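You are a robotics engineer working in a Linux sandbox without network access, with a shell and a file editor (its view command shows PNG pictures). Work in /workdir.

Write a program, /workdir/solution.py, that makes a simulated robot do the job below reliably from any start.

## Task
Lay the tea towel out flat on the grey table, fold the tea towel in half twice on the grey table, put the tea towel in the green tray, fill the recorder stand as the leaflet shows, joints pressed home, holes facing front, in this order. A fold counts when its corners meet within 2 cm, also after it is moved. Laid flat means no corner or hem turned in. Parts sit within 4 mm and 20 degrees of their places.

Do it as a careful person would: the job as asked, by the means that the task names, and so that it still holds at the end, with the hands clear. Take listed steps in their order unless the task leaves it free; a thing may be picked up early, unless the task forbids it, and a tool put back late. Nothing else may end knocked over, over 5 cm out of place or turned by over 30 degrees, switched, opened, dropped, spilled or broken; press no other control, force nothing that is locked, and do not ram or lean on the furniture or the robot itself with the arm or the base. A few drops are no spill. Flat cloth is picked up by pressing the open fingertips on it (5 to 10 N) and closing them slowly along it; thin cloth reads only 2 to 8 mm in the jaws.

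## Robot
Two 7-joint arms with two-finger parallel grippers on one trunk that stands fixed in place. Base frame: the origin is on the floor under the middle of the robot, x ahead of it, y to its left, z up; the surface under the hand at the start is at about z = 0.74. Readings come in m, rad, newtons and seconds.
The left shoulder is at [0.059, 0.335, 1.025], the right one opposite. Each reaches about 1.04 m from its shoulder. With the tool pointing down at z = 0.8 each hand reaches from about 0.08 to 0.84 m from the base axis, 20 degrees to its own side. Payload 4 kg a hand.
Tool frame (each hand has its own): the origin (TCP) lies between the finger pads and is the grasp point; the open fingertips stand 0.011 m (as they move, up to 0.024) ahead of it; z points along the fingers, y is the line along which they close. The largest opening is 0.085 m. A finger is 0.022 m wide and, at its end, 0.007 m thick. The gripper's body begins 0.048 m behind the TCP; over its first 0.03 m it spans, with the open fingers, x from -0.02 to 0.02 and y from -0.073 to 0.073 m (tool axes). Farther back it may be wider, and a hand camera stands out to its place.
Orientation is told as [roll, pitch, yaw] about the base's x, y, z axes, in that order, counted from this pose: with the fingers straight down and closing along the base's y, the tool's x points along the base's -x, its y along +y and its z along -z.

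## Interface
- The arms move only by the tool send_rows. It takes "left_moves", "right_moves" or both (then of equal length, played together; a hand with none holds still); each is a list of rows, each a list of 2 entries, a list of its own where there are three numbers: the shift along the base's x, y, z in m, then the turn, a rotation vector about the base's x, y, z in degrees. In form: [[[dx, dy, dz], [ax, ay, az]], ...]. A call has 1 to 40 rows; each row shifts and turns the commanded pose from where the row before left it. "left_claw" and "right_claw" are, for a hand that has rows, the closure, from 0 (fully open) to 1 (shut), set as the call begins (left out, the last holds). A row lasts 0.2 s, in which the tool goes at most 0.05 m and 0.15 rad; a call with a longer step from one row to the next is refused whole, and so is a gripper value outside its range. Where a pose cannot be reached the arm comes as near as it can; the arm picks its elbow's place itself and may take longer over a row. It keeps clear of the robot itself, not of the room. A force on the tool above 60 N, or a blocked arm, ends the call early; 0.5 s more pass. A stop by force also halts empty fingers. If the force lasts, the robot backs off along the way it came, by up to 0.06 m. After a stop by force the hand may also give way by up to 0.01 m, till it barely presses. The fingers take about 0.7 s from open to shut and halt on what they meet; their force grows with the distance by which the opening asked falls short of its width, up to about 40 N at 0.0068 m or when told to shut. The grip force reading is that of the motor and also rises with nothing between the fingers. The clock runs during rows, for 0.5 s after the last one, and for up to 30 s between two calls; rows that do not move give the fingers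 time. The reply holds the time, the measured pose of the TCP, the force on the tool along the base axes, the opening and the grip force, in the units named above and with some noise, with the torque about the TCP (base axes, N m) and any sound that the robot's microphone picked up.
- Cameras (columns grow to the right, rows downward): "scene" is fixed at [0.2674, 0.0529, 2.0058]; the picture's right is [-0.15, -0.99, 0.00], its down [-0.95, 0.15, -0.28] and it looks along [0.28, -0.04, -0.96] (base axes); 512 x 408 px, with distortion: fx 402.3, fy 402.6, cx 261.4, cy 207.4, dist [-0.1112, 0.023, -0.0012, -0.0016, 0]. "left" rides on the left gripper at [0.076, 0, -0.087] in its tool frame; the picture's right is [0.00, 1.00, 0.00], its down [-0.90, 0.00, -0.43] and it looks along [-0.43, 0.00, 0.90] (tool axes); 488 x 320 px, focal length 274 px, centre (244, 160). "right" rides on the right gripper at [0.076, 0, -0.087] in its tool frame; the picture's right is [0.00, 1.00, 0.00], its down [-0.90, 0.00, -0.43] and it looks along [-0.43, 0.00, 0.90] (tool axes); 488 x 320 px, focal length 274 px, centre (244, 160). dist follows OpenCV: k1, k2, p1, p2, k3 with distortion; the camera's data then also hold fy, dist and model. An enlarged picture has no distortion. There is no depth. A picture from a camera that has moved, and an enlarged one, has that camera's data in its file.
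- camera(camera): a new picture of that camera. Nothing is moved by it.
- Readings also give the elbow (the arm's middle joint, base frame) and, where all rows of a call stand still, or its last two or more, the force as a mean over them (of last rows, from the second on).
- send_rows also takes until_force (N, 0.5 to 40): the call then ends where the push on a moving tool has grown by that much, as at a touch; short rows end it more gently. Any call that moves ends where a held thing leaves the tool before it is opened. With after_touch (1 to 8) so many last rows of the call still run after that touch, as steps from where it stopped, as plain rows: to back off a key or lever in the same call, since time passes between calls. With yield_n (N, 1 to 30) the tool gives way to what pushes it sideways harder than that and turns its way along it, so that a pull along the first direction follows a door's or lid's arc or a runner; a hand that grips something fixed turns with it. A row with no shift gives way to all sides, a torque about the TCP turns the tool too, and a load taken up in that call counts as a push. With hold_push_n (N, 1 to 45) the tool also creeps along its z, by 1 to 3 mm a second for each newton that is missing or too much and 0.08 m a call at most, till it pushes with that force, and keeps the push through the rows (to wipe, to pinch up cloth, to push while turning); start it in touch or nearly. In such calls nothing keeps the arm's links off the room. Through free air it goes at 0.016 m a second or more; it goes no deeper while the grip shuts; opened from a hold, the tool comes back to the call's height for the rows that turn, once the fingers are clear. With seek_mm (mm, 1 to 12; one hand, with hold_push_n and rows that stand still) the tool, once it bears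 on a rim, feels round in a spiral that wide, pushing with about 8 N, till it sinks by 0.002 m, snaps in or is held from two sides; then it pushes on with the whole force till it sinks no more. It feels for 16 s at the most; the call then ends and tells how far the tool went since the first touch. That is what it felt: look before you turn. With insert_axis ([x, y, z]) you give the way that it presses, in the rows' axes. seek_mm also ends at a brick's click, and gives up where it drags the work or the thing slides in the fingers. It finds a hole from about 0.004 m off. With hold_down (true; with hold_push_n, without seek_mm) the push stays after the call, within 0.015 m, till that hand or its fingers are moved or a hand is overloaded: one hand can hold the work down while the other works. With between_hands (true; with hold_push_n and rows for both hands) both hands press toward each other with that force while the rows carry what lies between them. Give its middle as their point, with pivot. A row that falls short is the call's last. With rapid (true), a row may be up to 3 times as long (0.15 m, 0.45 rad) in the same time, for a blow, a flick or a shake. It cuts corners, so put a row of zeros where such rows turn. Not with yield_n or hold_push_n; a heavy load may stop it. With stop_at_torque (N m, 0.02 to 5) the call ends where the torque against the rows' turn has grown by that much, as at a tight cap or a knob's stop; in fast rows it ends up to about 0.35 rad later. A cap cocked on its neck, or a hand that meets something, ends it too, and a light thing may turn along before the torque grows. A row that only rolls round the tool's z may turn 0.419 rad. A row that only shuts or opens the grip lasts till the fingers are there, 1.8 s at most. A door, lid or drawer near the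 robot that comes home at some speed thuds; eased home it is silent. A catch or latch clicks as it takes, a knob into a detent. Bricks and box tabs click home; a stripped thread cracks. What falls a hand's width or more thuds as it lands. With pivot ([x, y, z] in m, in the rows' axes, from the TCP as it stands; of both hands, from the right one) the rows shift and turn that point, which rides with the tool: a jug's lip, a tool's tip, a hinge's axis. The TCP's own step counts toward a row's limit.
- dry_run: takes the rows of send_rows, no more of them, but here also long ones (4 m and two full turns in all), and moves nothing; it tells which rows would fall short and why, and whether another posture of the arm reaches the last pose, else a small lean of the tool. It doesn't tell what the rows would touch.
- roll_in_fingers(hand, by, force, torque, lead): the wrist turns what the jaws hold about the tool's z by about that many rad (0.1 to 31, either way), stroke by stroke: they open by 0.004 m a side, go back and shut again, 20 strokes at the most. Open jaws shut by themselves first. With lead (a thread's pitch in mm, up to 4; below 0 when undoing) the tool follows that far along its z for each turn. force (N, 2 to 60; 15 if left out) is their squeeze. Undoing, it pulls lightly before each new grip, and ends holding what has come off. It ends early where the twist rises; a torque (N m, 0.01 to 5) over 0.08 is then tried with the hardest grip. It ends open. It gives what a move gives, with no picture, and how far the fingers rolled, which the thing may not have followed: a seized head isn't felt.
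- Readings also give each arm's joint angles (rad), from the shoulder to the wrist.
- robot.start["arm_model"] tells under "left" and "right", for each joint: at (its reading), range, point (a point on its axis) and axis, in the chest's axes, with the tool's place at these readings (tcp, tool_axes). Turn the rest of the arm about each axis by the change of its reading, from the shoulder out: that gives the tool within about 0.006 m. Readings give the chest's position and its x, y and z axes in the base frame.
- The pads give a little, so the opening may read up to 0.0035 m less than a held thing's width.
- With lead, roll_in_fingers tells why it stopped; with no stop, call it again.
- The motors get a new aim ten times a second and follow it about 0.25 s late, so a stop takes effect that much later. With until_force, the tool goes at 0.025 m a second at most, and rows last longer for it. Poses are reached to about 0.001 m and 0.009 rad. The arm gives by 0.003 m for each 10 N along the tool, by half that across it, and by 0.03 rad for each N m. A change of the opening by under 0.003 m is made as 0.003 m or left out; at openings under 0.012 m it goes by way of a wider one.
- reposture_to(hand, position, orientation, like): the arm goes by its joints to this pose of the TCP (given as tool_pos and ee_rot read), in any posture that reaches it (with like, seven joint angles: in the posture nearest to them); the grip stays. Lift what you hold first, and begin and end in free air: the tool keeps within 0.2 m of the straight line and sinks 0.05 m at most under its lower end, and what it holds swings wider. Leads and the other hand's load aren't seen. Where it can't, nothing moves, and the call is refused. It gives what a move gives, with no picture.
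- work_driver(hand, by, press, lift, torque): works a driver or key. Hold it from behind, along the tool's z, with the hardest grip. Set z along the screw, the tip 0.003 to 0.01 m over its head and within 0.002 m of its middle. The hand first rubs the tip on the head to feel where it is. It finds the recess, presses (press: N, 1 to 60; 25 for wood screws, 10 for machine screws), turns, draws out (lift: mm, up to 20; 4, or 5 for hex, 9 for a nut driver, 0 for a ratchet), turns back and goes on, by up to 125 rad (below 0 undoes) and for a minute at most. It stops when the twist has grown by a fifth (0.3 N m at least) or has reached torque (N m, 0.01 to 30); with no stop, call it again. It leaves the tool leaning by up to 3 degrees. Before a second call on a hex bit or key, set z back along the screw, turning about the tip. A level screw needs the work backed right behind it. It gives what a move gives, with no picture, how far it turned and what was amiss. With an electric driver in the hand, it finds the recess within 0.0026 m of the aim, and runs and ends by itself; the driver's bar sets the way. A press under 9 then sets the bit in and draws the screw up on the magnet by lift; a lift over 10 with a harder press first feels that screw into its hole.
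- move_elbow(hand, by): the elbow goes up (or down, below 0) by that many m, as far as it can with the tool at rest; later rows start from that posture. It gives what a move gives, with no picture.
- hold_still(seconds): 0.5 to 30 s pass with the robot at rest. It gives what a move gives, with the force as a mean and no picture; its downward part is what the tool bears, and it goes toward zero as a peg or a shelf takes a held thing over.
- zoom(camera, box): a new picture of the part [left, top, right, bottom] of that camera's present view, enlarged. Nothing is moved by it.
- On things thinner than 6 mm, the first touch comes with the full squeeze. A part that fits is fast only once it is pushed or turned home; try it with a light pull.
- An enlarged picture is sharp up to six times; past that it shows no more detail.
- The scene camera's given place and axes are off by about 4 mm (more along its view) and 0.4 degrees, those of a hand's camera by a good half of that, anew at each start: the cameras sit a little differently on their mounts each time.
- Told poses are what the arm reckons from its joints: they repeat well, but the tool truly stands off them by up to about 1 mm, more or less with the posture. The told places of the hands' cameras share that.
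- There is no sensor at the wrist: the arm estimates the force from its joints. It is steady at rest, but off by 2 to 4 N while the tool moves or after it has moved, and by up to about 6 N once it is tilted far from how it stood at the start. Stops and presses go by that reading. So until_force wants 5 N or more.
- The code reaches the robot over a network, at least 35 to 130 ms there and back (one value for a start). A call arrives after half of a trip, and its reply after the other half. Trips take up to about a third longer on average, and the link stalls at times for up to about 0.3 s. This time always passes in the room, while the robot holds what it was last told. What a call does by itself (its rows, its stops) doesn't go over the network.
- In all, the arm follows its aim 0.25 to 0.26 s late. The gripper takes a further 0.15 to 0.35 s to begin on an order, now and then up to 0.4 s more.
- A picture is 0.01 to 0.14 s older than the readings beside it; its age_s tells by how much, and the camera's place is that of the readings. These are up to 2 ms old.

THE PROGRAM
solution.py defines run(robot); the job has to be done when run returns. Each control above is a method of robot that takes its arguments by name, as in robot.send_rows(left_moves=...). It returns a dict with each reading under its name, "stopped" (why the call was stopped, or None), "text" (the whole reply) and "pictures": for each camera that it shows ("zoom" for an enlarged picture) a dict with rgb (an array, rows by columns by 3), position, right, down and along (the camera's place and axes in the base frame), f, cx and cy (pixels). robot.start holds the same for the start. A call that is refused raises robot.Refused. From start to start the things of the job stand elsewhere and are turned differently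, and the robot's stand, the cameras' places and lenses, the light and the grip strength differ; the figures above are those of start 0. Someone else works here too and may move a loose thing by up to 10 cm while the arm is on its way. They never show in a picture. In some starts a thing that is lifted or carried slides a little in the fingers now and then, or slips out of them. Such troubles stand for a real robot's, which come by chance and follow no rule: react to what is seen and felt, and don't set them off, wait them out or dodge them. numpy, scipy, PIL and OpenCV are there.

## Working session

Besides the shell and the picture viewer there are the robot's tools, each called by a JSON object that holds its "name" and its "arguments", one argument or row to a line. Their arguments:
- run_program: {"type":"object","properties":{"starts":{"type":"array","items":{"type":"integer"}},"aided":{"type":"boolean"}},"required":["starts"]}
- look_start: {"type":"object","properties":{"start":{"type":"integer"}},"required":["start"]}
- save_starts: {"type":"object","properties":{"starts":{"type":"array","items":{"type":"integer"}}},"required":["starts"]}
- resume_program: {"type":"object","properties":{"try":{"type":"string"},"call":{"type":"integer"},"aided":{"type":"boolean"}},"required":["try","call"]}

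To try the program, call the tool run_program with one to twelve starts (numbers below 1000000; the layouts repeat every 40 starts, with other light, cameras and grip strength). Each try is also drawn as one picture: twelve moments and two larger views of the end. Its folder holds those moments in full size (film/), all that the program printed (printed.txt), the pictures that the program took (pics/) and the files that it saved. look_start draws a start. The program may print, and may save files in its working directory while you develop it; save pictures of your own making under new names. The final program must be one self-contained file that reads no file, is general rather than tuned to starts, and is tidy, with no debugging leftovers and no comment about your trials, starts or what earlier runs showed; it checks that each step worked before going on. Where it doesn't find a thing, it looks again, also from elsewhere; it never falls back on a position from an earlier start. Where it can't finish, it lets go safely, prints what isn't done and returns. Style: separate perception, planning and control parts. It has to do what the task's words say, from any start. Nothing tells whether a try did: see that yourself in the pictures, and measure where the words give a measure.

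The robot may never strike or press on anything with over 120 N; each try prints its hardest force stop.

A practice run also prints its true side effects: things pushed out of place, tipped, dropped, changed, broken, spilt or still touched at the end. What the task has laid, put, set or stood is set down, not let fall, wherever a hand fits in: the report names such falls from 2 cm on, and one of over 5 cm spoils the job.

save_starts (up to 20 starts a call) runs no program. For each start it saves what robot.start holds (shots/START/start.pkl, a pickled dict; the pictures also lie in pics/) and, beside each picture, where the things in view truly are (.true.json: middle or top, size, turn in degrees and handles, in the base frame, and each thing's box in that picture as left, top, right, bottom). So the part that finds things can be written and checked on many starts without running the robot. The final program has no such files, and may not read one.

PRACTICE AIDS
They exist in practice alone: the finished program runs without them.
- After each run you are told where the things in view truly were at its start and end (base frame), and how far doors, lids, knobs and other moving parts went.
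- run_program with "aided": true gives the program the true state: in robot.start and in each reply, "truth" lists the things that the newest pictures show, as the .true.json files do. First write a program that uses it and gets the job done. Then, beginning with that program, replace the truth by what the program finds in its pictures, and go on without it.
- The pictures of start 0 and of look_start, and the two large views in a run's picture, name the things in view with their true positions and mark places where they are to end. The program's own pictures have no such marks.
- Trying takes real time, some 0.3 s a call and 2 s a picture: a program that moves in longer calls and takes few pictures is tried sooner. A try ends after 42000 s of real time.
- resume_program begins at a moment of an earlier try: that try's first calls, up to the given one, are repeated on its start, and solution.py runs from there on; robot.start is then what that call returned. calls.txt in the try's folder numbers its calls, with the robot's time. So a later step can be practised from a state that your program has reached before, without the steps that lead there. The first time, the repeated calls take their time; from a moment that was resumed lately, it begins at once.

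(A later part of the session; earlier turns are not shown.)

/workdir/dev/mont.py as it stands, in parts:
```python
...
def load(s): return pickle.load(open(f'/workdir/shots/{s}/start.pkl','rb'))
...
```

View /workdir/view/m0.png

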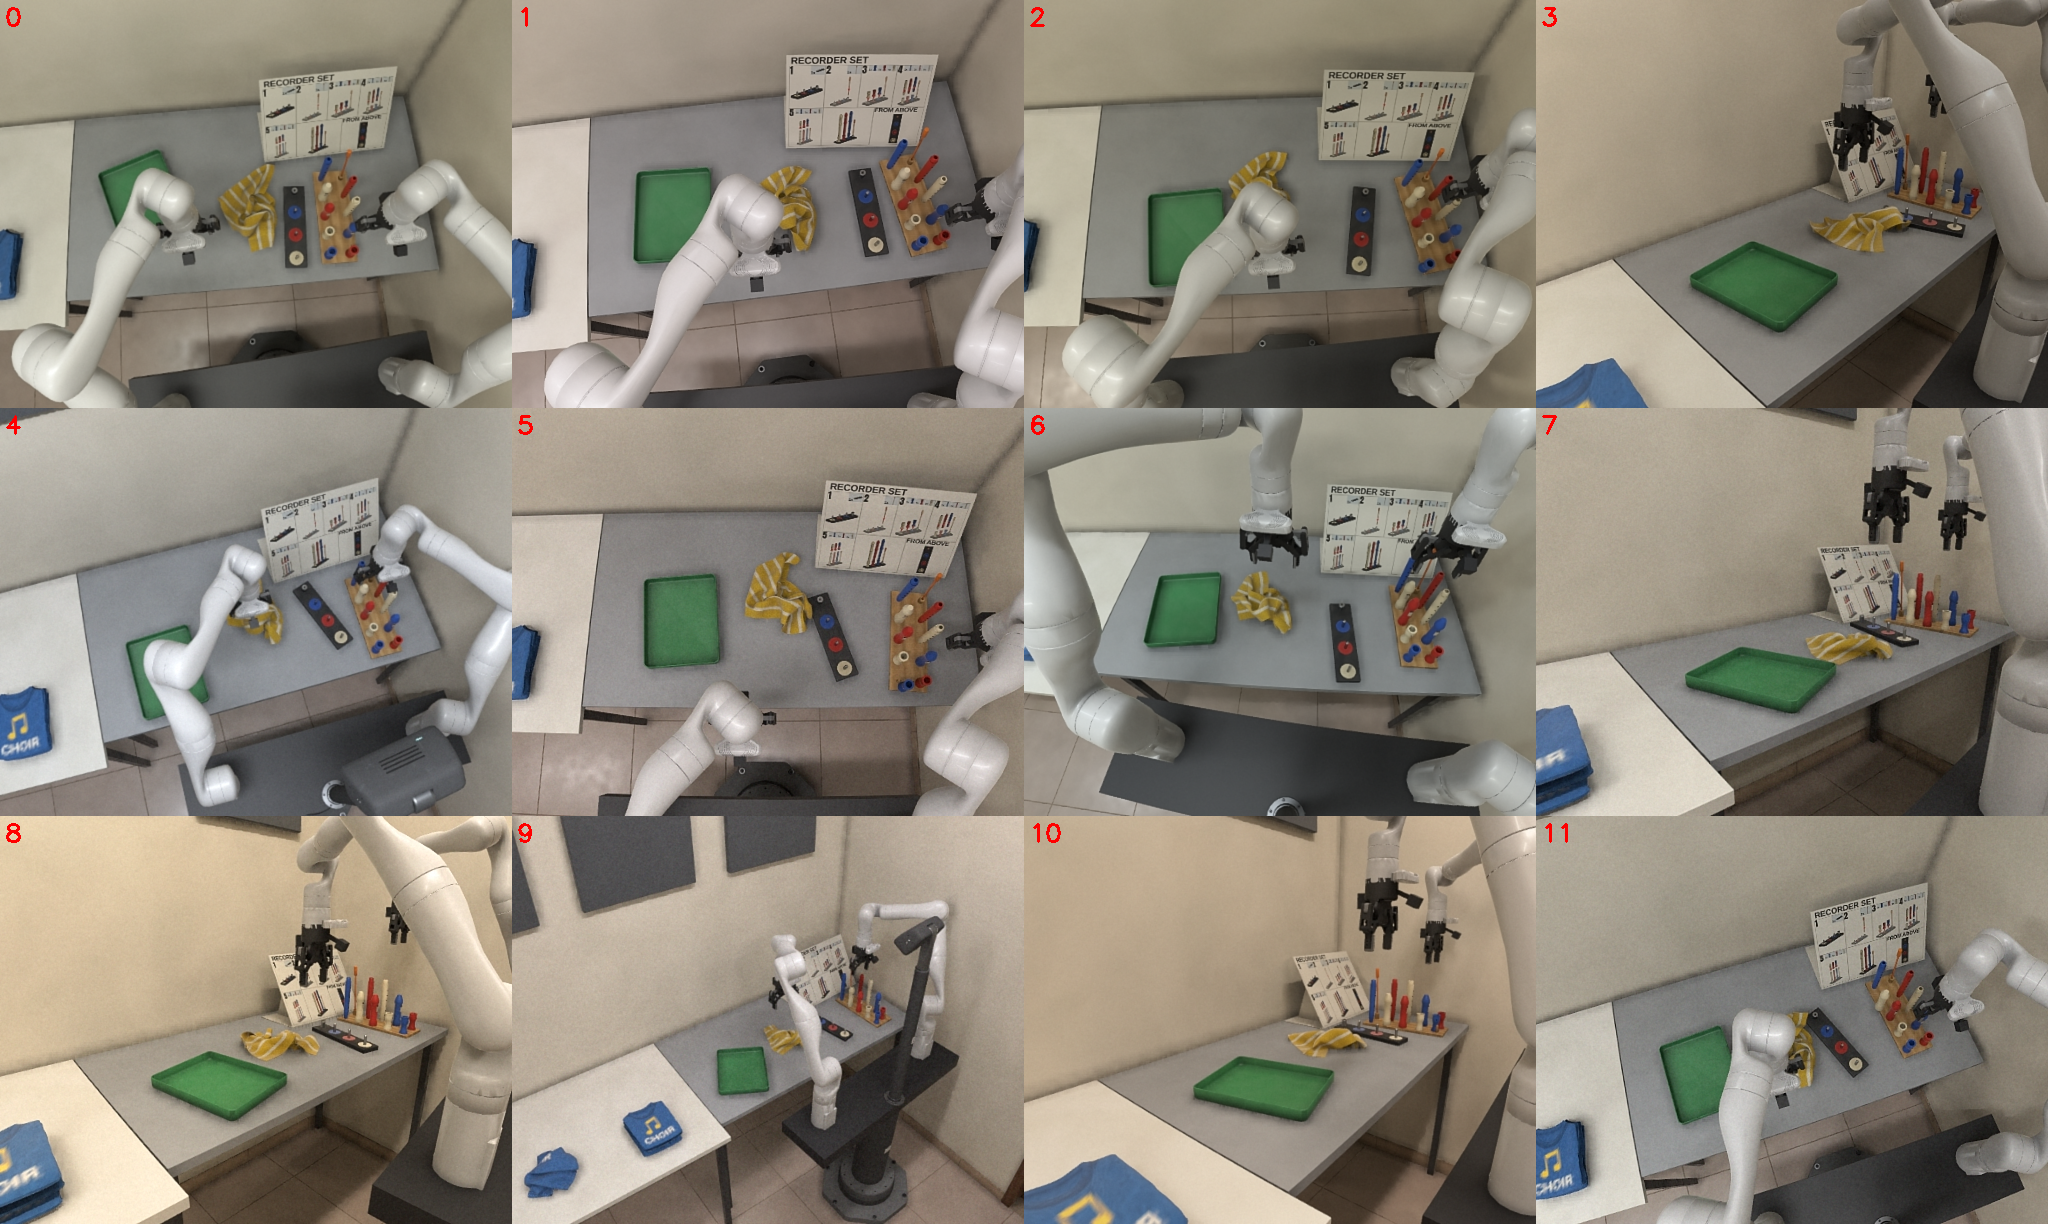

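View /workdir/view/m12.png

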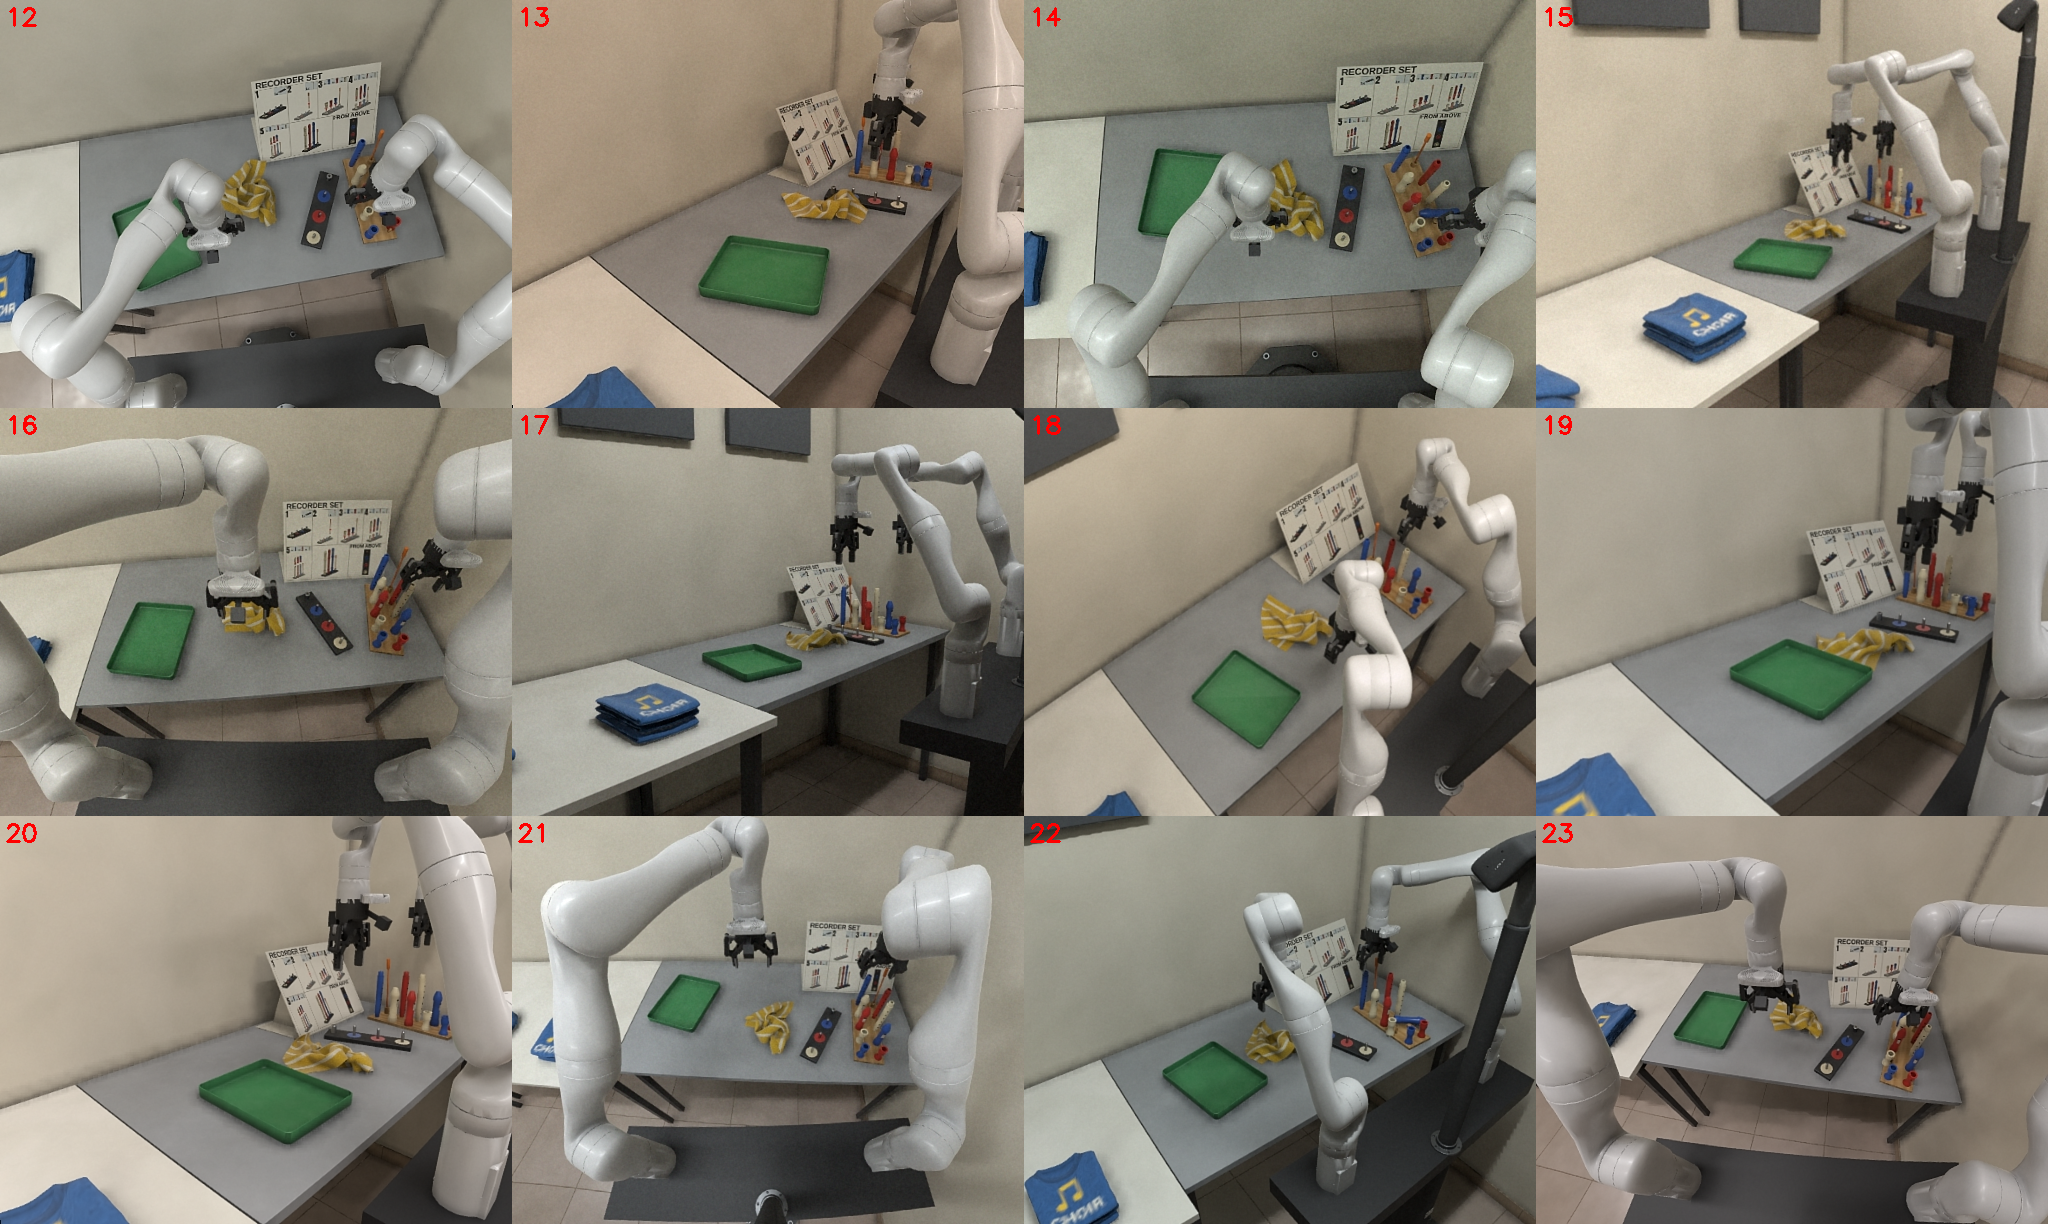

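```bash
cd /workdir; cat > solution.py <<'E'
import numpy as np, cv2
def run(robot):
    print(robot.start.get('truth'))
    print([m for m in dir(robot) if not m.startswith('__')])
    r=robot.zoom(camera='scene',box=[775-512,45,945-512,160])
    print(r['text'], {k:v for k,v in r['pictures']['zoom'].items() if k!='rgb'}, r['pictures']['zoom']['rgb'].shape)
    r=robot.zoom(camera='scene',box=[280,60,360,110])
    r=robot.zoom(camera='scene',box=[345,60,425,110])
    r=robot.zoom(camera='scene',box=[275,100,355,150])
    r=robot.zoom(camera='scene',box=[345,100,425,150])
    r=robot.zoom(camera='scene',box=[330,120,450,260])
    r=robot.zoom(camera='right',box=[200,40,400,200])
    print(r['text'], {k:v for k,v in r['pictures']['zoom'].items() if k!='rgb'}, r['pictures']['zoom']['rgb'].shape)
E
```

```text
(no output)
```

{"name": "run_program", "arguments": {
  "starts": [1],
  "aided": true
}}

```text
start 1: the program ran to its end; ended at 1 s after 7 calls; force stops 0; side effects: none; picture: runs/004_start1/film.png
truly, at the start (base frame, m): tea towel middle [0.645, -0.029, 0.756], its own corners [[0.527, -0.063, 0.772], [0.603, -0.026, 0.741], [0.762, -0.101, 0.758], [0.63, 0.097, 0.741]], 29% lying open; grey table top [0.724, -0.016, 0.74], turned -88.0 degrees; towel tray top [0.657, 0.32, 0.744], turned -91.0 degrees; recorder stand middle [0.624, -0.255, 0.765], turned -87.0 degrees; cleaning rod middle [0.773, -0.402, 0.855], turned -81.0 degrees; cream foot joint middle [0.571, -0.372, 0.781], turned -81.0 degrees; red foot joint middle [0.518, -0.449, 0.781], turned -81.0 degrees; blue foot joint middle [0.508, -0.382, 0.781], turned -81.0 degrees; cream middle joint middle [0.645, -0.429, 0.835], turned -81.0 degrees; cream head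 joint middle [0.697, -0.352, 0.811], turned -81.0 degrees; red middle joint middle [0.708, -0.419, 0.835], turned -81.0 degrees; red head joint middle [0.634, -0.362, 0.811], turned -81.0 degrees; blue middle joint middle [0.761, -0.342, 0.835], turned -81.0 degrees; blue head joint middle [0.582, -0.439, 0.811], turned -81.0 degrees; drying board middle [0.64, -0.395, 0.759], turned -81.0 degrees; green tray middle [0.657, 0.32, 0.755], turned -91.0 degrees
truly, at the end (base frame, m): tea towel middle [0.645, -0.029, 0.756], its own corners [[0.527, -0.063, 0.772], [0.603, -0.026, 0.741], [0.762, -0.101, 0.758], [0.63, 0.097, 0.741]], 29% lying open; grey table top [0.724, -0.016, 0.74], turned -88.0 degrees; towel tray top [0.657, 0.32, 0.744], turned -91.0 degrees; recorder stand middle [0.624, -0.255, 0.765], turned -87.0 degrees; cleaning rod middle [0.773, -0.402, 0.855], turned -81.0 degrees; cream foot joint middle [0.571, -0.372, 0.781], turned -81.0 degrees; red foot joint middle [0.518, -0.449, 0.781], turned -81.0 degrees; blue foot joint middle [0.508, -0.382, 0.781], turned -81.0 degrees; cream middle joint middle [0.645, -0.429, 0.835], turned -81.0 degrees; cream head joint middle [0.697, -0.352, 0.811], turned -81.0 degrees; red middle joint middle [0.708, -0.419, 0.835], turned -81.0 degrees; red head joint middle [0.634, -0.362, 0.811], turned -81.0 degrees; blue middle joint middle [0.761, -0.342, 0.835], turned -81.0 degrees; blue head joint middle [0.582, -0.439, 0.811], turned -81.0 degrees; drying board middle [0.64, -0.395, 0.759], turned -81.0 degrees; green tray middle [0.657, 0.32, 0.755], turned -91.0 degrees
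: [0.624, -0.255, 0.765], 'size': [0.07, 0.27, 0.05], 'yaw': -87.0, 'tilt': 0, 'foot_top_z': [0.74, 0.79]}, {'name': 'cleaning rod', 'centre': [0.773, -0.402, 0.855], 'size': [0.013, 0.013, 0.21], 'yaw': -81.0, 'tilt': 4, 'foot_top_z': [0.749, 0.96]}, {'name': 'cream foot joint', 'centre': [0.571, -0.372, 0.781], 'size': [0.031, 0.031, 0.062], 'yaw': -81.0, 'tilt': 0, 'foot_top_z': [0.75, 0.812]}, {'name': 'red foot joint', 'centre': [0.518, -0.449, 0.781], 'size': [0.031, 0.031, 0.062], 'yaw': -81.0, 'tilt': 0, 'foot_top_z': [0.75, 0.812]}, {'name': 'blue foot joint', 'centre': [0.508, -0.382, 0.781], 'size': [0.031, 0.031, 0.062], 'yaw': -81.0, 'tilt': 0, 'foot_top_z': [0.75, 0.812]}, {'name': 'cream middle joint', 'centre': [0.645, -0.429, 0.835], 'size': [0.024, 0.024, 0.171], 'yaw': -81.0, 'tilt': 0, 'foot_top_z': [0.75, 0.921]}, {'name': 'cream head joint', 'centre': [0.697, -0.352, 0.811], 'size': [0.032, 0.032, 0.122], 'yaw': -81.0, 'tilt': 0, 'foot_top_z': [0.75, 0.872]}, {'name': 'red middle joint', 'centre': [0.708, -0.419, 0.835], 'size': [0.024, 0.024, 0.171], 'yaw': -81.0, 'tilt': 0, 'foot_top_z': [0.75, 0.921]}, {'name': 'red head joint', 'centre': [0.634, -0.362, 0.811], 'size': [0.032, 0.032, 0.122], 'yaw': -81.0, 'tilt': 0, 'foot_top_z': [0.75, 0.872]}, {'name': 'blue middle joint', 'centre': [0.761, -0.342, 0.835], 'size': [0.024, 0.024, 0.171], 'yaw': -81.0, 'tilt': 0, 'foot_top_z': [0.75, 0.921]}, {'name': 'blue head joint', 'centre': [0.582, -0.439, 0.811], 'size': [0.032, 0.032, 0.122], 'yaw': -81.0, 'tilt': 0, 'foot_top_z': [0.75, 0.872]}, {'name': 'drying board', 'centre': [0.64, -0.395, 0.759], 'size': [0.115, 0.31, 0.038], 'yaw': -81.0, 'tilt': 0, 'foot_top_z': [0.74, 0.778]}, {'name': 'green tray', 'centre': [0.657, 0.32, 0.755], 'size': [0.225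, 0.28, 0.03], 'yaw': -91.0, 'tilt': 0, 'foot_top_z': [0.74, 0.77]}]
['Refused', '_answer', '_n', 'start']
2.91 times; it has an f, cx and cy of its own {'position': array([0.2477, 0.0604, 1.9792]), 'right': array([-0.0803, -0.9968,  0.    ]), 'down': array([-0.9459,  0.0762, -0.3154]), 'along': array([ 0.3144, -0.0253, -0.949 ]), 'f': 1273.2, 'cx': -4.7, 'cy': 517.3, 'age_s': 0.041} (410, 512, 3)
2.00 times; it has an f, cx and cy of its own {'position': array([ 0.4126, -0.4036,  1.1505]), 'right': array([-4.0e-04,  1.0e+00, -2.2e-03]), 'down': array([0.9019, 0.0014, 0.4321]), 'along': array([ 0.4321, -0.0019, -0.9019]), 'f': 548.7, 'cx': 132.0, 'cy': 240.0, 'age_s': 0.033} (320, 488, 3)
```

```bash
cd /workdir; ls runs/004_start1 runs/004_start1/pics; cat runs/004_start1/calls.txt; python3 - <<'E'
import json,numpy as np
for s in range(40):
    d={}
    for c in ['scene','left','right']:
        d.update({t['name']:t for t in json.load(open(f'/workdir/shots/{s}/pics/000_{c}.true.json'))['things']})
    b=d['drying board']; a=np.radians(b['yaw']); R=np.array([[np.cos(a),np.sin(a)],[-np.sin(a),np.cos(a)]])
    o=f'{s:2d} '
    for n,t in d.items():
        if 'joint' in n or 'rod' in n:
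            p=R@(np.array(t['centre'][:2])-b['centre'][:2])
            o+=f"{n.split()[0][0]}{n.split()[1][0]} {p[0]*1000:.0f},{p[1]*1000:.0f} t{t['tilt']} y{t['yaw']-b['yaw']:.0f}|"
    print(o)
    if 'leaflet' in d and s<8: print(d['leaflet'])
E
python3 -c "
import cv2,glob,numpy as np
f=sorted(glob.glob('/workdir/runs/004_start1/pics/*zoom*.png'));print(f)
im=[cv2.imread(x) for x in f[:6]]
cv2.imwrite('/workdir/view/a.png',np.vstack([np.hstack(im[:3]),np.hstack(im[3:6])]))"
```

```text
runs/004_start1:
calls.txt
film
film.png
pics
printed.txt
solution.py

runs/004_start1/pics:
000_left.json
000_left.png
000_right.json
000_right.png
000_scene.json
000_scene.png
001_zoom.json
001_zoom.png
002_zoom.json
002_zoom.png
003_zoom.json
003_zoom.png
004_zoom.json
004_zoom.png
005_zoom.json
005_zoom.png
006_zoom.json
006_zoom.png
007_zoom.json
007_zoom.png
1 0.1 s zoom
2 0.2 s zoom
3 0.2 s zoom
4 0.3 s zoom
5 0.4 s zoom
6 0.5 s zoom
7 0.6 s zoom
 0 cr 28,131 t4 y0|cf -34,-64 t0 y0|rf 34,-128 t0 y0|bf -34,-128 t0 y0|cm 34,-0 t0 y0|ch -34,63 t0 y0|rm 35,64 t0 y0|rh -34,0 t0 y0|bm -34,128 t0 y0|bh 34,-64 t0 y0|
 1 cr 28,130 t4 y0|cf -34,-65 t0 y0|rf 34,-129 t0 y0|bf -33,-128 t0 y0|cm 34,-0 t0 y0|ch -34,63 t0 y0|rm 34,63 t0 y0|rh -34,-1 t0 y0|bm -33,128 t0 y0|bh 34,-64 t0 y0|
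 2 cr 27,132 t4 y0|cf -34,-63 t0 y0|rf 35,-127 t0 y0|bf -54,-134 t0 y245|cm 34,1 t0 y0|ch -34,65 t0 y0|rm 34,64 t0 y0|rh -34,0 t0 y0|bm -34,128 t0 y0|bh 34,-64 t0 y0|
 3 cr 27,132 t4 y0|cf -33,-63 t0 y0|rf 35,-128 t0 y0|bf -33,-127 t0 y0|cm 34,0 t0 y0|ch -34,65 t0 y0|rm 34,64 t0 y0|rh -34,1 t0 y0|bm -35,129 t0 y0|bh 34,-64 t0 y0|
{'name': 'leaflet', 'centre': [0.779, -0.376, 0.873], 'size': [0.42, 0.193, 0.265], 'yaw': -98.0, 'tilt': 0, 'foot_top_z': [0.74, 1.005], 'box': [104, 168, 390, 320]}
 4 cr 29,131 t4 y0|cf -34,-64 t0 y0|rf 34,-127 t0 y0|bf -34,-128 t0 y0|cm 34,1 t0 y0|ch -33,64 t0 y0|rm 35,65 t0 y0|rh -34,0 t0 y0|bm -33,128 t0 y0|bh 34,-63 t0 y0|
{'name': 'leaflet', 'centre': [0.805, -0.21, 0.873], 'size': [0.42, 0.193, 0.265], 'yaw': -87.0, 'tilt': 0, 'foot_top_z': [0.74, 1.005], 'box': [128, 211, 455, 320]}
 5 cr 28,131 t4 y0|cf -34,-64 t0 y0|rf 34,-128 t0 y0|bf -18,-144 t0 y236|cm 34,-0 t0 y0|ch -34,64 t0 y0|rm 35,64 t0 y0|rh -33,0 t0 y0|bm -33,128 t0 y0|bh 35,-64 t0 y0|
{'name': 'leaflet', 'centre': [0.935, -0.381, 0.873], 'size': [0.42, 0.193, 0.265], 'yaw': -94.0, 'tilt': 0, 'foot_top_z': [0.74, 1.005], 'box': [199, 260, 452, 320]}
 6 cr 29,131 t4 y-1|cf -35,-64 t0 y0|rf 33,-128 t0 y0|bf -35,-127 t0 y0|cm 34,1 t0 y0|ch -34,64 t0 y0|rm 35,64 t0 y0|rh -34,0 t0 y0|bm -33,129 t0 y0|bh 34,-64 t0 y0|
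{'name': 'leaflet', 'centre': [0.815, -0.217, 0.873], 'size': [0.42, 0.193, 0.265], 'yaw': -85.0, 'tilt': 0, 'foot_top_z': [0.74, 1.005], 'box': [140, 220, 388, 320]}
 7 cr 28,130 t4 y0|cf -35,-64 t0 y0|rf 32,-129 t0 y0|bf -35,-128 t0 y0|cm 33,-1 t0 y0|ch -34,64 t0 y0|rm 34,64 t0 y0|rh -34,-0 t0 y0|bm -34,128 t0 y0|bh 33,-64 t0 y0|
{'name': 'leaflet', 'centre': [0.889, -0.432, 0.873], 'size': [0.42, 0.193, 0.265], 'yaw': -95.0, 'tilt': 0, 'foot_top_z': [0.74, 1.005], 'box': [104, 244, 367, 320]}
 8 cr 28,131 t4 y0|cf -35,-64 t0 y0|rf 33,-128 t0 y0|bf -34,-127 t0 y0|cm 34,-0 t0 y0|ch -34,64 t0 y0|rm 34,64 t0 y0|rh -34,0 t0 y0|bm -34,128 t0 y0|bh 34,-64 t0 y0|
 9 cr 28,131 t4 y0|cf -35,-64 t0 y0|rf 15,-120 t0 y230|bf -35,-128 t0 y0|cm 34,-0 t0 y0|ch -34,64 t0 y0|rm 34,64 t0 y0|rh -34,0 t0 y0|bm -33,128 t0 y0|bh 33,-64 t0 y0|
10 cr 28,130 t4 y0|cf -34,-64 t0 y0|rf 33,-129 t0 y0|bf -18,-119 t0 y-72|cm 34,-1 t0 y0|ch -34,63 t0 y0|rm 34,64 t0 y0|rh -34,-0 t0 y0|bm -34,128 t0 y0|bh 33,-64 t0 y0|
11 cr 28,130 t4 y0|cf -34,-64 t0 y0|rf 34,-128 t0 y0|bf -34,-128 t0 y0|cm 34,0 t0 y0|ch -52,50 t0 y157|rm 35,64 t0 y0|rh -33,-0 t0 y0|bm -33,127 t0 y0|bh 35,-64 t0 y0|
12 cr 28,131 t4 y0|cf -34,-64 t0 y0|rf 46,-114 t0 y208|bf -34,-128 t0 y0|cm 34,0 t0 y0|ch -34,64 t0 y0|rm 34,64 t0 y0|rh -34,-0 t0 y0|bm -33,128 t0 y0|bh 34,-64 t0 y0|
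13 cr 27,131 t4 y0|cf -34,-65 t0 y0|rf 34,-128 t0 y0|bf -33,-128 t0 y0|cm 34,1 t0 y0|ch -35,64 t0 y0|rm 33,64 t0 y0|rh -35,-0 t0 y0|bm -35,128 t0 y0|bh 21,-94 t88 y4|
14 cr 28,131 t4 y0|cf -33,-64 t0 y0|rf 34,-128 t0 y0|bf -34,-128 t0 y0|cm 34,-0 t0 y0|ch -34,64 t0 y0|rm 34,65 t0 y0|rh -34,0 t0 y0|bm -34,128 t0 y0|bh 50,-45 t86 y-85|
15 cr 28,131 t4 y0|cf -34,-63 t0 y0|rf 34,-128 t0 y0|bf -34,-127 t0 y0|cm 34,0 t0 y0|ch -34,65 t0 y0|rm 34,64 t0 y0|rh -34,1 t0 y0|bm -34,129 t0 y0|bh 34,-64 t0 y0|
16 cr 28,131 t4 y0|cf -34,-64 t0 y0|rf 34,-128 t0 y0|bf -34,-128 t0 y0|cm 34,-0 t0 y0|ch -35,64 t0 y0|rm 33,64 t0 y0|rh -35,0 t0 y0|bm -35,128 t0 y0|bh 34,-64 t0 y0|
17 cr 28,131 t4 y0|cf -35,-64 t0 y0|rf 33,-129 t0 y0|bf -34,-128 t0 y0|cm 34,-0 t0 y0|ch -35,64 t0 y0|rm 34,64 t0 y0|rh -34,0 t0 y0|bm -34,128 t0 y0|bh 34,-64 t0 y0|
18 cr 28,130 t4 y0|cf -35,-64 t0 y0|rf 33,-128 t0 y0|bf -35,-128 t0 y0|cm 34,-1 t0 y0|ch -33,64 t0 y0|rm 35,63 t0 y0|rh -34,-0 t0 y0|bm -33,128 t0 y0|bh 33,-64 t0 y0|
19 cr 29,130 t4 y0|cf -52,-74 t0 y163|rf 46,-148 t0 y-30|bf -34,-128 t0 y0|cm 34,0 t0 y0|ch -34,65 t0 y0|rm 35,64 t0 y0|rh -33,1 t0 y0|bm -33,128 t0 y0|bh 69,-79 t99 y-51|
20 cr 27,131 t4 y0|cf -34,-64 t0 y0|bf -33,-128 t0 y0|cm 34,0 t0 y0|ch -35,64 t0 y0|rm 34,64 t0 y0|rh -34,1 t0 y0|bm -35,128 t0 y0|bh 35,-64 t0 y0|
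21 cr 29,131 t4 y0|cf -34,-64 t0 y0|rf 33,-128 t0 y0|bf -34,-128 t0 y0|cm 34,-1 t0 y0|ch -34,64 t0 y0|rm 34,64 t0 y0|rh -34,1 t0 y0|bm -33,128 t0 y0|bh 34,-64 t0 y0|
22 cr 28,131 t4 y0|cf -53,-52 t0 y150|rf 35,-128 t0 y0|bf -33,-128 t0 y0|cm 34,0 t0 y0|ch -34,64 t0 y0|rm 34,64 t0 y0|rh -34,-0 t0 y0|bm -34,128 t0 y0|bh 55,-47 t93 y44|
23 cf -52,-73 t0 y267|rf 32,-128 t0 y0|bf -35,-127 t0 y0|cm 34,0 t0 y0|ch -34,65 t0 y0|rm 34,64 t0 y0|rh -35,0 t0 y0|bm -33,128 t0 y0|bh 33,-64 t0 y0|
24 cr 27,130 t4 y0|cf -34,-64 t0 y0|rf 34,-128 t0 y0|bf -47,-110 t0 y95|cm 33,-0 t0 y0|ch -35,63 t0 y0|rm 33,64 t0 y0|rh -35,-1 t0 y0|bm -34,128 t0 y0|bh 34,-64 t0 y0|
25 cr 28,131 t4 y0|cf -34,-64 t0 y0|bf -34,-128 t0 y0|cm 34,-0 t0 y0|ch -34,64 t0 y0|rm 35,64 t0 y0|rh -34,-1 t0 y0|bm -34,128 t0 y0|bh 34,-64 t0 y0|
26 cr 28,130 t4 y0|cf -33,-65 t0 y0|rf 52,-142 t0 y-4|bf -51,-142 t0 y137|cm 34,-1 t0 y0|ch -34,63 t0 y0|rm 34,64 t0 y0|rh -33,-0 t0 y0|bm -34,128 t0 y0|bh 34,-64 t0 y0|
27 cr 27,131 t4 y0|cf -33,-64 t0 y0|rf 35,-128 t0 y0|bf -13,-128 t0 y95|cm 34,0 t0 y0|ch -34,64 t0 y0|rm 33,64 t0 y0|rh -34,-0 t0 y0|bm -34,128 t0 y0|bh 35,-64 t0 y0|
28 cr 26,130 t4 y0|cf -34,-65 t0 y0|rf 35,-128 t0 y0|bf -50,-115 t0 y265|cm 34,-0 t0 y0|ch -34,63 t0 y0|rm 33,64 t0 y0|rh -34,-1 t0 y0|bm -36,127 t0 y0|bh 35,-64 t0 y0|
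29 cr 28,131 t4 y0|cf -35,-63 t0 y0|rf 33,-128 t0 y0|bf -35,-127 t0 y0|cm 34,-0 t0 y0|ch -34,65 t0 y0|rm 34,64 t0 y0|rh -35,1 t0 y0|bm -34,128 t0 y0|bh 22,-94 t90 y-15|
30 cr 28,130 t4 y0|cf -49,-77 t0 y-27|rf 34,-128 t0 y0|bf -34,-128 t0 y0|cm 34,0 t0 y0|ch -35,64 t0 y0|rm 34,64 t0 y0|rh -34,-0 t0 y0|bm -34,128 t0 y0|bh 34,-64 t0 y0|
31 cr 27,131 t4 y0|cf -34,-64 t0 y0|rf 34,-128 t0 y0|bf -48,-113 t0 y-22|cm 34,0 t0 y0|ch -34,63 t0 y0|rm 33,64 t0 y0|rh -34,-0 t0 y0|bm -34,128 t0 y0|bh 34,-64 t0 y0|
32 cr 29,131 t4 y0|cf -34,-63 t0 y0|rf 34,-128 t0 y0|bf -34,-127 t0 y0|cm 34,0 t0 y0|ch -34,65 t0 y0|rm 34,64 t0 y0|rh -34,1 t0 y0|bm -33,129 t0 y0|bh 34,-64 t0 y0|
33 cr 27,131 t4 y0|cf -34,-65 t0 y0|rf 34,-129 t0 y0|bf -34,-129 t0 y0|cm 34,0 t0 y0|ch -35,64 t0 y0|rm 33,64 t0 y0|rh -34,0 t0 y0|bm -35,128 t0 y0|bh 34,-65 t0 y0|
34 cr 29,131 t4 y0|cf -33,-64 t0 y0|rf 34,-128 t0 y0|bf -53,-135 t0 y71|cm 35,1 t0 y0|ch -33,64 t0 y0|rm 34,64 t0 y0|rh -33,0 t0 y0|bm -33,129 t0 y0|bh 34,-64 t0 y0|
35 cr 27,130 t4 y0|cf -50,-54 t0 y265|rf 35,-129 t0 y0|bf -52,-118 t0 y291|cm 34,-0 t0 y0|ch -35,63 t0 y0|rm 34,63 t0 y0|rh -34,-1 t0 y0|bm -35,128 t0 y0|bh 34,-64 t0 y0|
36 cr 29,130 t4 y0|cf -35,-63 t0 y0|rf 103,-99 t91 y259|bf -35,-127 t0 y0|cm 34,-0 t0 y0|ch -33,65 t0 y0|rm 34,64 t0 y0|rh -33,0 t0 y0|bm -33,129 t0 y0|bh 34,-64 t0 y0|
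37 cr 27,131 t4 y0|cf -34,-64 t0 y0|rf 34,-129 t0 y0|bf -34,-128 t0 y0|cm 34,0 t0 y0|ch -35,64 t0 y0|rm 33,64 t0 y0|rh -34,0 t0 y0|bm -34,128 t0 y0|bh 4,-51 t90 y-88|
38 cr 29,131 t4 y0|cf -34,-64 t0 y0|rf 45,-146 t0 y194|bf -35,-128 t0 y0|cm 34,-1 t0 y0|ch -34,64 t0 y0|rm 35,64 t0 y0|rh -34,1 t0 y0|bm -33,128 t0 y0|bh 34,-64 t0 y0|
39 cr 28,131 t4 y0|cf -22,-81 t0 y228|rf 34,-128 t0 y0|bf -34,-127 t0 y0|cm 34,0 t0 y0|ch -34,65 t0 y0|rm 34,64 t0 y0|rh -32,-25 t88 y242|bm -34,129 t0 y0|bh 34,-64 t0 y0|
['/workdir/runs/004_start1/pics/001_zoom.png', '/workdir/runs/004_start1/pics/002_zoom.png', '/workdir/runs/004_start1/pics/003_zoom.png', '/workdir/runs/004_start1/pics/004_zoom.png', '/workdir/runs/004_start1/pics/005_zoom.png', '/workdir/runs/004_start1/pics/006_zoom.png', '/workdir/runs/004_start1/pics/007_zoom.png']
```

View /workdir/view/a.png

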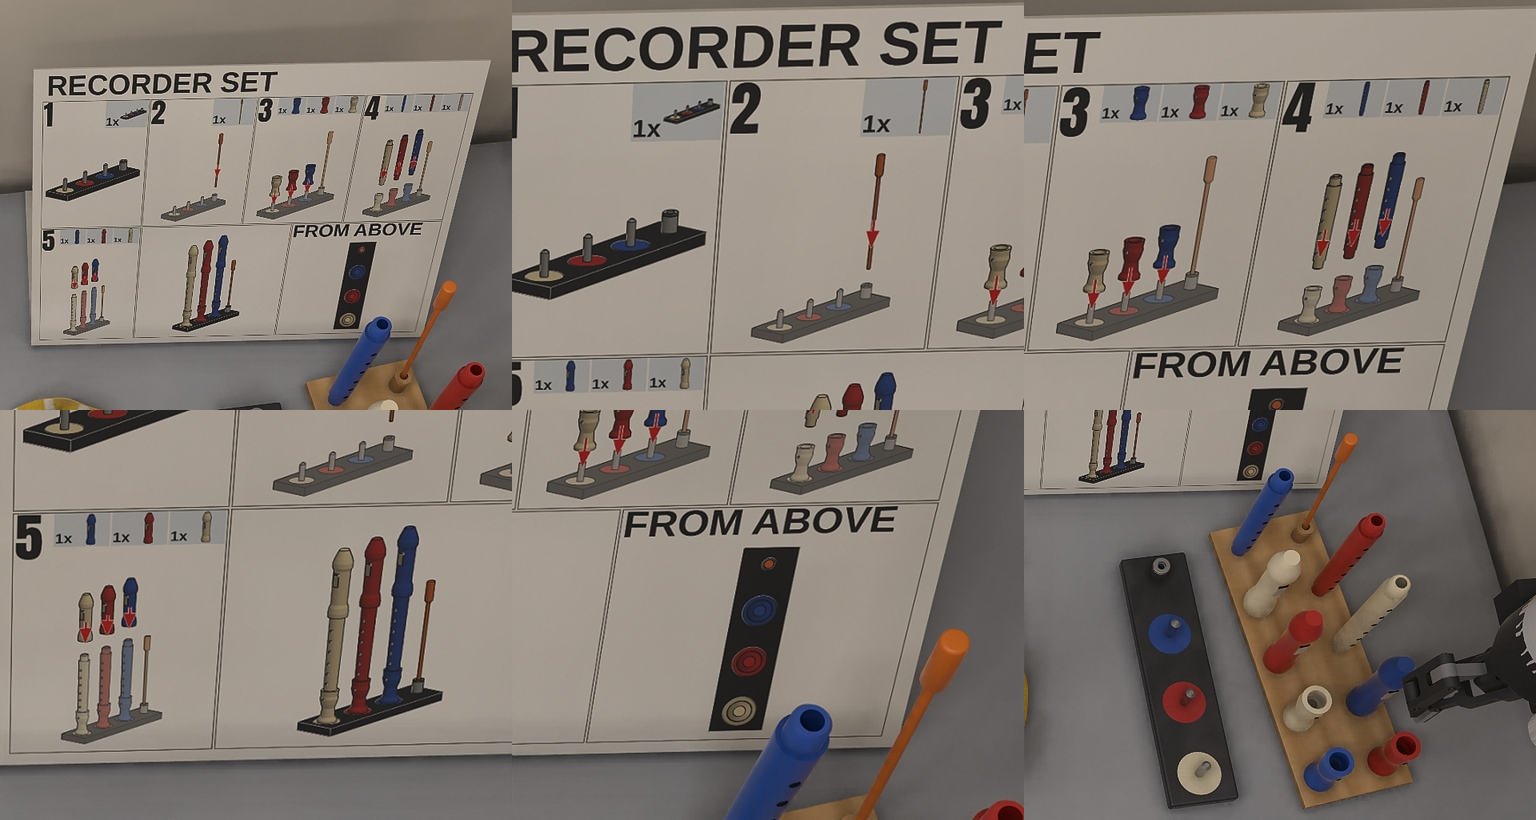

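```bash
cd /workdir; cat > dev/base.py <<'E'
import numpy as np, cv2, time, os
from scipy.spatial.transform import Rotation as Rot
R0=np.diag([-1.,1.,-1.])
def rpy2R(r): return Rot.from_euler('xyz',r).as_matrix()@R0
def R2rpy(R): return Rot.from_matrix(R@R0).as_euler('xyz')
def Rz(d): return Rot.from_euler('z',d,degrees=True).as_matrix()
def Ry(d): return Rot.from_euler('y',d,degrees=True).as_matrix()
def Rx(d): return Rot.from_euler('x',d,degrees=True).as_matrix()
def ori(yaw=0,pitch=0,roll=0): return Rz(yaw)@Ry(pitch)@Rx(roll)@R0
class Bot:
    def __init__(s,robot):
        s.r=robot; s.last=robot.start; s.p={}; s.R={}
        for h in ('left','right'): s.sync(h)
    def sync(s,h):
        s.p[h]=np.array(s.last[h+'_tool_pos']); s.R[h]=rpy2R(s.last[h+'_ee_rot'])
    def rows(s,h,p,R,n):
        dp=(np.array(p)-s.p[h])/n; dr=Rot.from_matrix(R@s.R[h].T).as_rotvec(degrees=True)/n
        return [[dp.tolist(),dr.tolist()]]*n
    def go(s,step=0.04,extra=0,claws={},kw={},**t):
        t={h:(np.array(v[0],float) if v[0] is not None else s.p[h], v[1] if v[1] is not None else s.R[h]) for h,v in t.items()}
        n=1
        for h,(p,R) in t.items():
            n=max(n,int(np.ceil(np.linalg.norm(p-s.p[h])/step)),int(np.ceil(Rot.from_matrix(R@s.R[h].T).magnitude()/0.14)))
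        a={h+'_moves':s.rows(h,p,R,n)+[[[0,0,0],[0,0,0]]]*extra for h,(p,R) in t.items()}
        for h,c in claws.items(): a[h+'_claw']=c
        s.last=s.r.send_rows(**a,**kw)
        for h,(p,R) in t.items():
            s.p[h]=p; s.R[h]=R
            if s.last['stopped'] or kw: s.sync(h)
        return s.last
    def show(s,h,tag=''):
        l=s.last
        print(tag,'t',l['time_s'],h,l[h+'_tool_pos'],l[h+'_ee_rot'],'F',l[h+'_ft_force'],'M',l[h+'_moment'],'gap',l[h+'_finger_gap'],l[h+'_grip_force'],l['stopped'])
def truth(r): return {t['name']:t for t in r.get('truth',[])}
E
cat > solution.py <<'E'
import sys,os
print(os.getcwd(), os.listdir('.'))
sys.path.insert(0,'/workdir/dev')
from base import *
def run(robot):
    b=Bot(robot); T=truth(robot.start)
    t=time.time()
    r=b.go(left=([0.45,0.3,1.1],ori(0)),right=([0.5,-0.36,1.1],ori(0)))
    print(time.time()-t, r['text'], r.keys(), r['pictures'].keys())
    t=time.time()
    r=robot.camera(camera='right'); print(time.time()-t, r['text'], r.keys())
    print(robot.dry_run(right_moves=[[[0.5,0,0],[0,0,0]]]))
    r=b.go(right=([0.42,-0.36,0.95],ori(0,-45)));b.show('right')
    robot.camera(camera='right')
    robot.zoom(camera='right',box=[150,20,350,160])
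    r=b.go(right=([0.55,-0.2,0.9],ori(-70,-40)));b.show('right')
    robot.camera(camera='right')
    robot.camera(camera='scene')
E
```

```text
(no output)
```

{"name": "run_program", "arguments": {
  "starts": [1],
  "aided": true
}}

```text
start 1: the program ran to its end; ended at 9 s after 9 calls; force stops 0; side effects: none; picture: runs/005_start1/film.png
truly, at the start (base frame, m): tea towel middle [0.645, -0.029, 0.756], its own corners [[0.527, -0.063, 0.772], [0.603, -0.026, 0.741], [0.762, -0.101, 0.758], [0.63, 0.097, 0.741]], 29% lying open; grey table top [0.724, -0.016, 0.74], turned -88.0 degrees; towel tray top [0.657, 0.32, 0.744], turned -91.0 degrees; recorder stand middle [0.624, -0.255, 0.765], turned -87.0 degrees; cleaning rod middle [0.773, -0.402, 0.855], turned -81.0 degrees; cream foot joint middle [0.571, -0.372, 0.781], turned -81.0 degrees; red foot joint middle [0.518, -0.449, 0.781], turned -81.0 degrees; blue foot joint middle [0.508, -0.382, 0.781], turned -81.0 degrees; cream middle joint middle [0.645, -0.429, 0.835], turned -81.0 degrees; cream head joint middle [0.697, -0.352, 0.811], turned -81.0 degrees; red middle joint middle [0.708, -0.419, 0.835], turned -81.0 degrees; red head joint middle [0.634, -0.362, 0.811], turned -81.0 degrees; blue middle joint middle [0.761, -0.342, 0.835], turned -81.0 degrees; blue head joint middle [0.582, -0.439, 0.811], turned -81.0 degrees; drying board middle [0.64, -0.395, 0.759], turned -81.0 degrees; green tray middle [0.657, 0.32, 0.755], turned -91.0 degrees
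truly, at the end (base frame, m): tea towel middle [0.645, -0.029, 0.756], its own corners [[0.527, -0.063, 0.772], [0.603, -0.026, 0.741], [0.762, -0.101, 0.758], [0.63, 0.097, 0.741]], 29% lying open; grey table top [0.724, -0.016, 0.74], turned -88.0 degrees; towel tray top [0.657, 0.32, 0.744], turned -91.0 degrees; recorder stand middle [0.624, -0.255, 0.765], turned -87.0 degrees; cleaning rod middle [0.773, -0.402, 0.855], turned -81.0 degrees; cream foot joint middle [0.571, -0.372, 0.781], turned -81.0 degrees; red foot joint middle [0.518, -0.449, 0.781], turned -81.0 degrees; blue foot joint middle [0.508, -0.382, 0.781], turned -81.0 degrees; cream middle joint middle [0.645, -0.429, 0.835], turned -81.0 degrees; cream head joint middle [0.697, -0.352, 0.811], turned -81.0 degrees; red middle joint middle [0.708, -0.419, 0.835], turned -81.0 degrees; red head joint middle [0.634, -0.362, 0.811], turned -81.0 degrees; blue middle joint middle [0.761, -0.342, 0.835], turned -81.0 degrees; blue head joint middle [0.582, -0.439, 0.811], turned -81.0 degrees; drying board middle [0.64, -0.395, 0.759], turned -81.0 degrees; leaflet middle [0.936, -0.244, 0.873], turned -93.0 degrees
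743]], 'top_z': 0.794, 'own_corners': [[0.527, -0.063, 0.772], [0.603, -0.026, 0.741], [0.762, -0.101, 0.758], [0.63, 0.097, 0.741]], 'lies_open': 0.29}, {'name': 'grey table', 'top': [0.724, -0.016, 0.74], 'size': [1.18, 0.62], 'yaw': -88.0}, {'name': 'towel tray', 'top': [0.657, 0.32, 0.744], 'size': [0.219, 0.274], 'yaw': -91.0}, {'name': 'recorder stand', 'centre': [0.624, -0.255, 0.765], 'size': [0.07, 0.27, 0.05], 'yaw': -87.0, 'tilt': 0, 'foot_top_z': [0.74, 0.79]}, {'name': 'cleaning rod', 'centre': [0.773, -0.402, 0.855], 'size': [0.013, 0.013, 0.21], 'yaw': -81.0, 'tilt': 4, 'foot_top_z': [0.749, 0.96]}, {'name': 'cream foot joint', 'centre': [0.571, -0.372, 0.781], 'size': [0.031, 0.031, 0.062], 'yaw': -81.0, 'tilt': 0, 'foot_top_z': [0.75, 0.812]}, {'name': 'red foot joint', 'centre': [0.518, -0.449, 0.781], 'size': [0.031, 0.031, 0.062], 'yaw': -81.0, 'tilt': 0, 'foot_top_z': [0.75, 0.812]}, {'name': 'blue foot joint', 'centre': [0.508, -0.382, 0.781], 'size': [0.031, 0.031, 0.062], 'yaw': -81.0, 'tilt': 0, 'foot_top_z': [0.75, 0.812]}, {'name': 'cream middle joint', 'centre': [0.645, -0.429, 0.835], 'size': [0.024, 0.024, 0.171], 'yaw': -81.0, 'tilt': 0, 'foot_top_z': [0.75, 0.921]}, {'name': 'cream head joint', 'centre': [0.697, -0.352, 0.811], 'size': [0.032, 0.032, 0.122], 'yaw': -81.0, 'tilt': 0, 'foot_top_z': [0.75, 0.872]}, {'name': 'red middle joint', 'centre': [0.708, -0.419, 0.835], 'size': [0.024, 0.024, 0.171], 'yaw': -81.0, 'tilt': 0, 'foot_top_z': [0.75, 0.921]}, {'name': 'red head joint', 'centre': [0.634, -0.362, 0.811], 'size': [0.032, 0.032, 0.122], 'yaw': -81.0, 'tilt': 0, 'foot_top_z': [0.75, 0.872]}, {'name': 'blue middle joint', 'centre': [0.761, -0.342, 0.835], 'size': [0.024, 0.024, 0.171], 'yaw': -81.0, 'tilt': 0, 'foot_top_z': [0.75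, 0.921]}, {'name': 'blue head joint', 'centre': [0.582, -0.439, 0.811], 'size': [0.032, 0.032, 0.122], 'yaw': -81.0, 'tilt': 0, 'foot_top_z': [0.75, 0.872]}, {'name': 'drying board', 'centre': [0.64, -0.395, 0.759], 'size': [0.115, 0.31, 0.038], 'yaw': -81.0, 'tilt': 0, 'foot_top_z': [0.74, 0.778]}, {'name': 'green tray', 'centre': [0.657, 0.32, 0.755], 'size': [0.225, 0.28, 0.03], 'yaw': -91.0, 'tilt': 0, 'foot_top_z': [0.74, 0.77]}], 'pictures': {}}
 t 5.9 right [0.4289, -0.3605, 0.9665] [0.002, -0.697, 0.0] F [-0.5, -1.7, -0.3] M [0.0, -0.06, 0.39] gap 0.0853 0.0 None
 t 9.2 right [0.5566, -0.2028, 0.9163] [0.0, -0.602, -1.211] F [1.0, 0.2, 1.2] M [0.02, 0.14, 0.08] gap 0.0853 0.0 None
```

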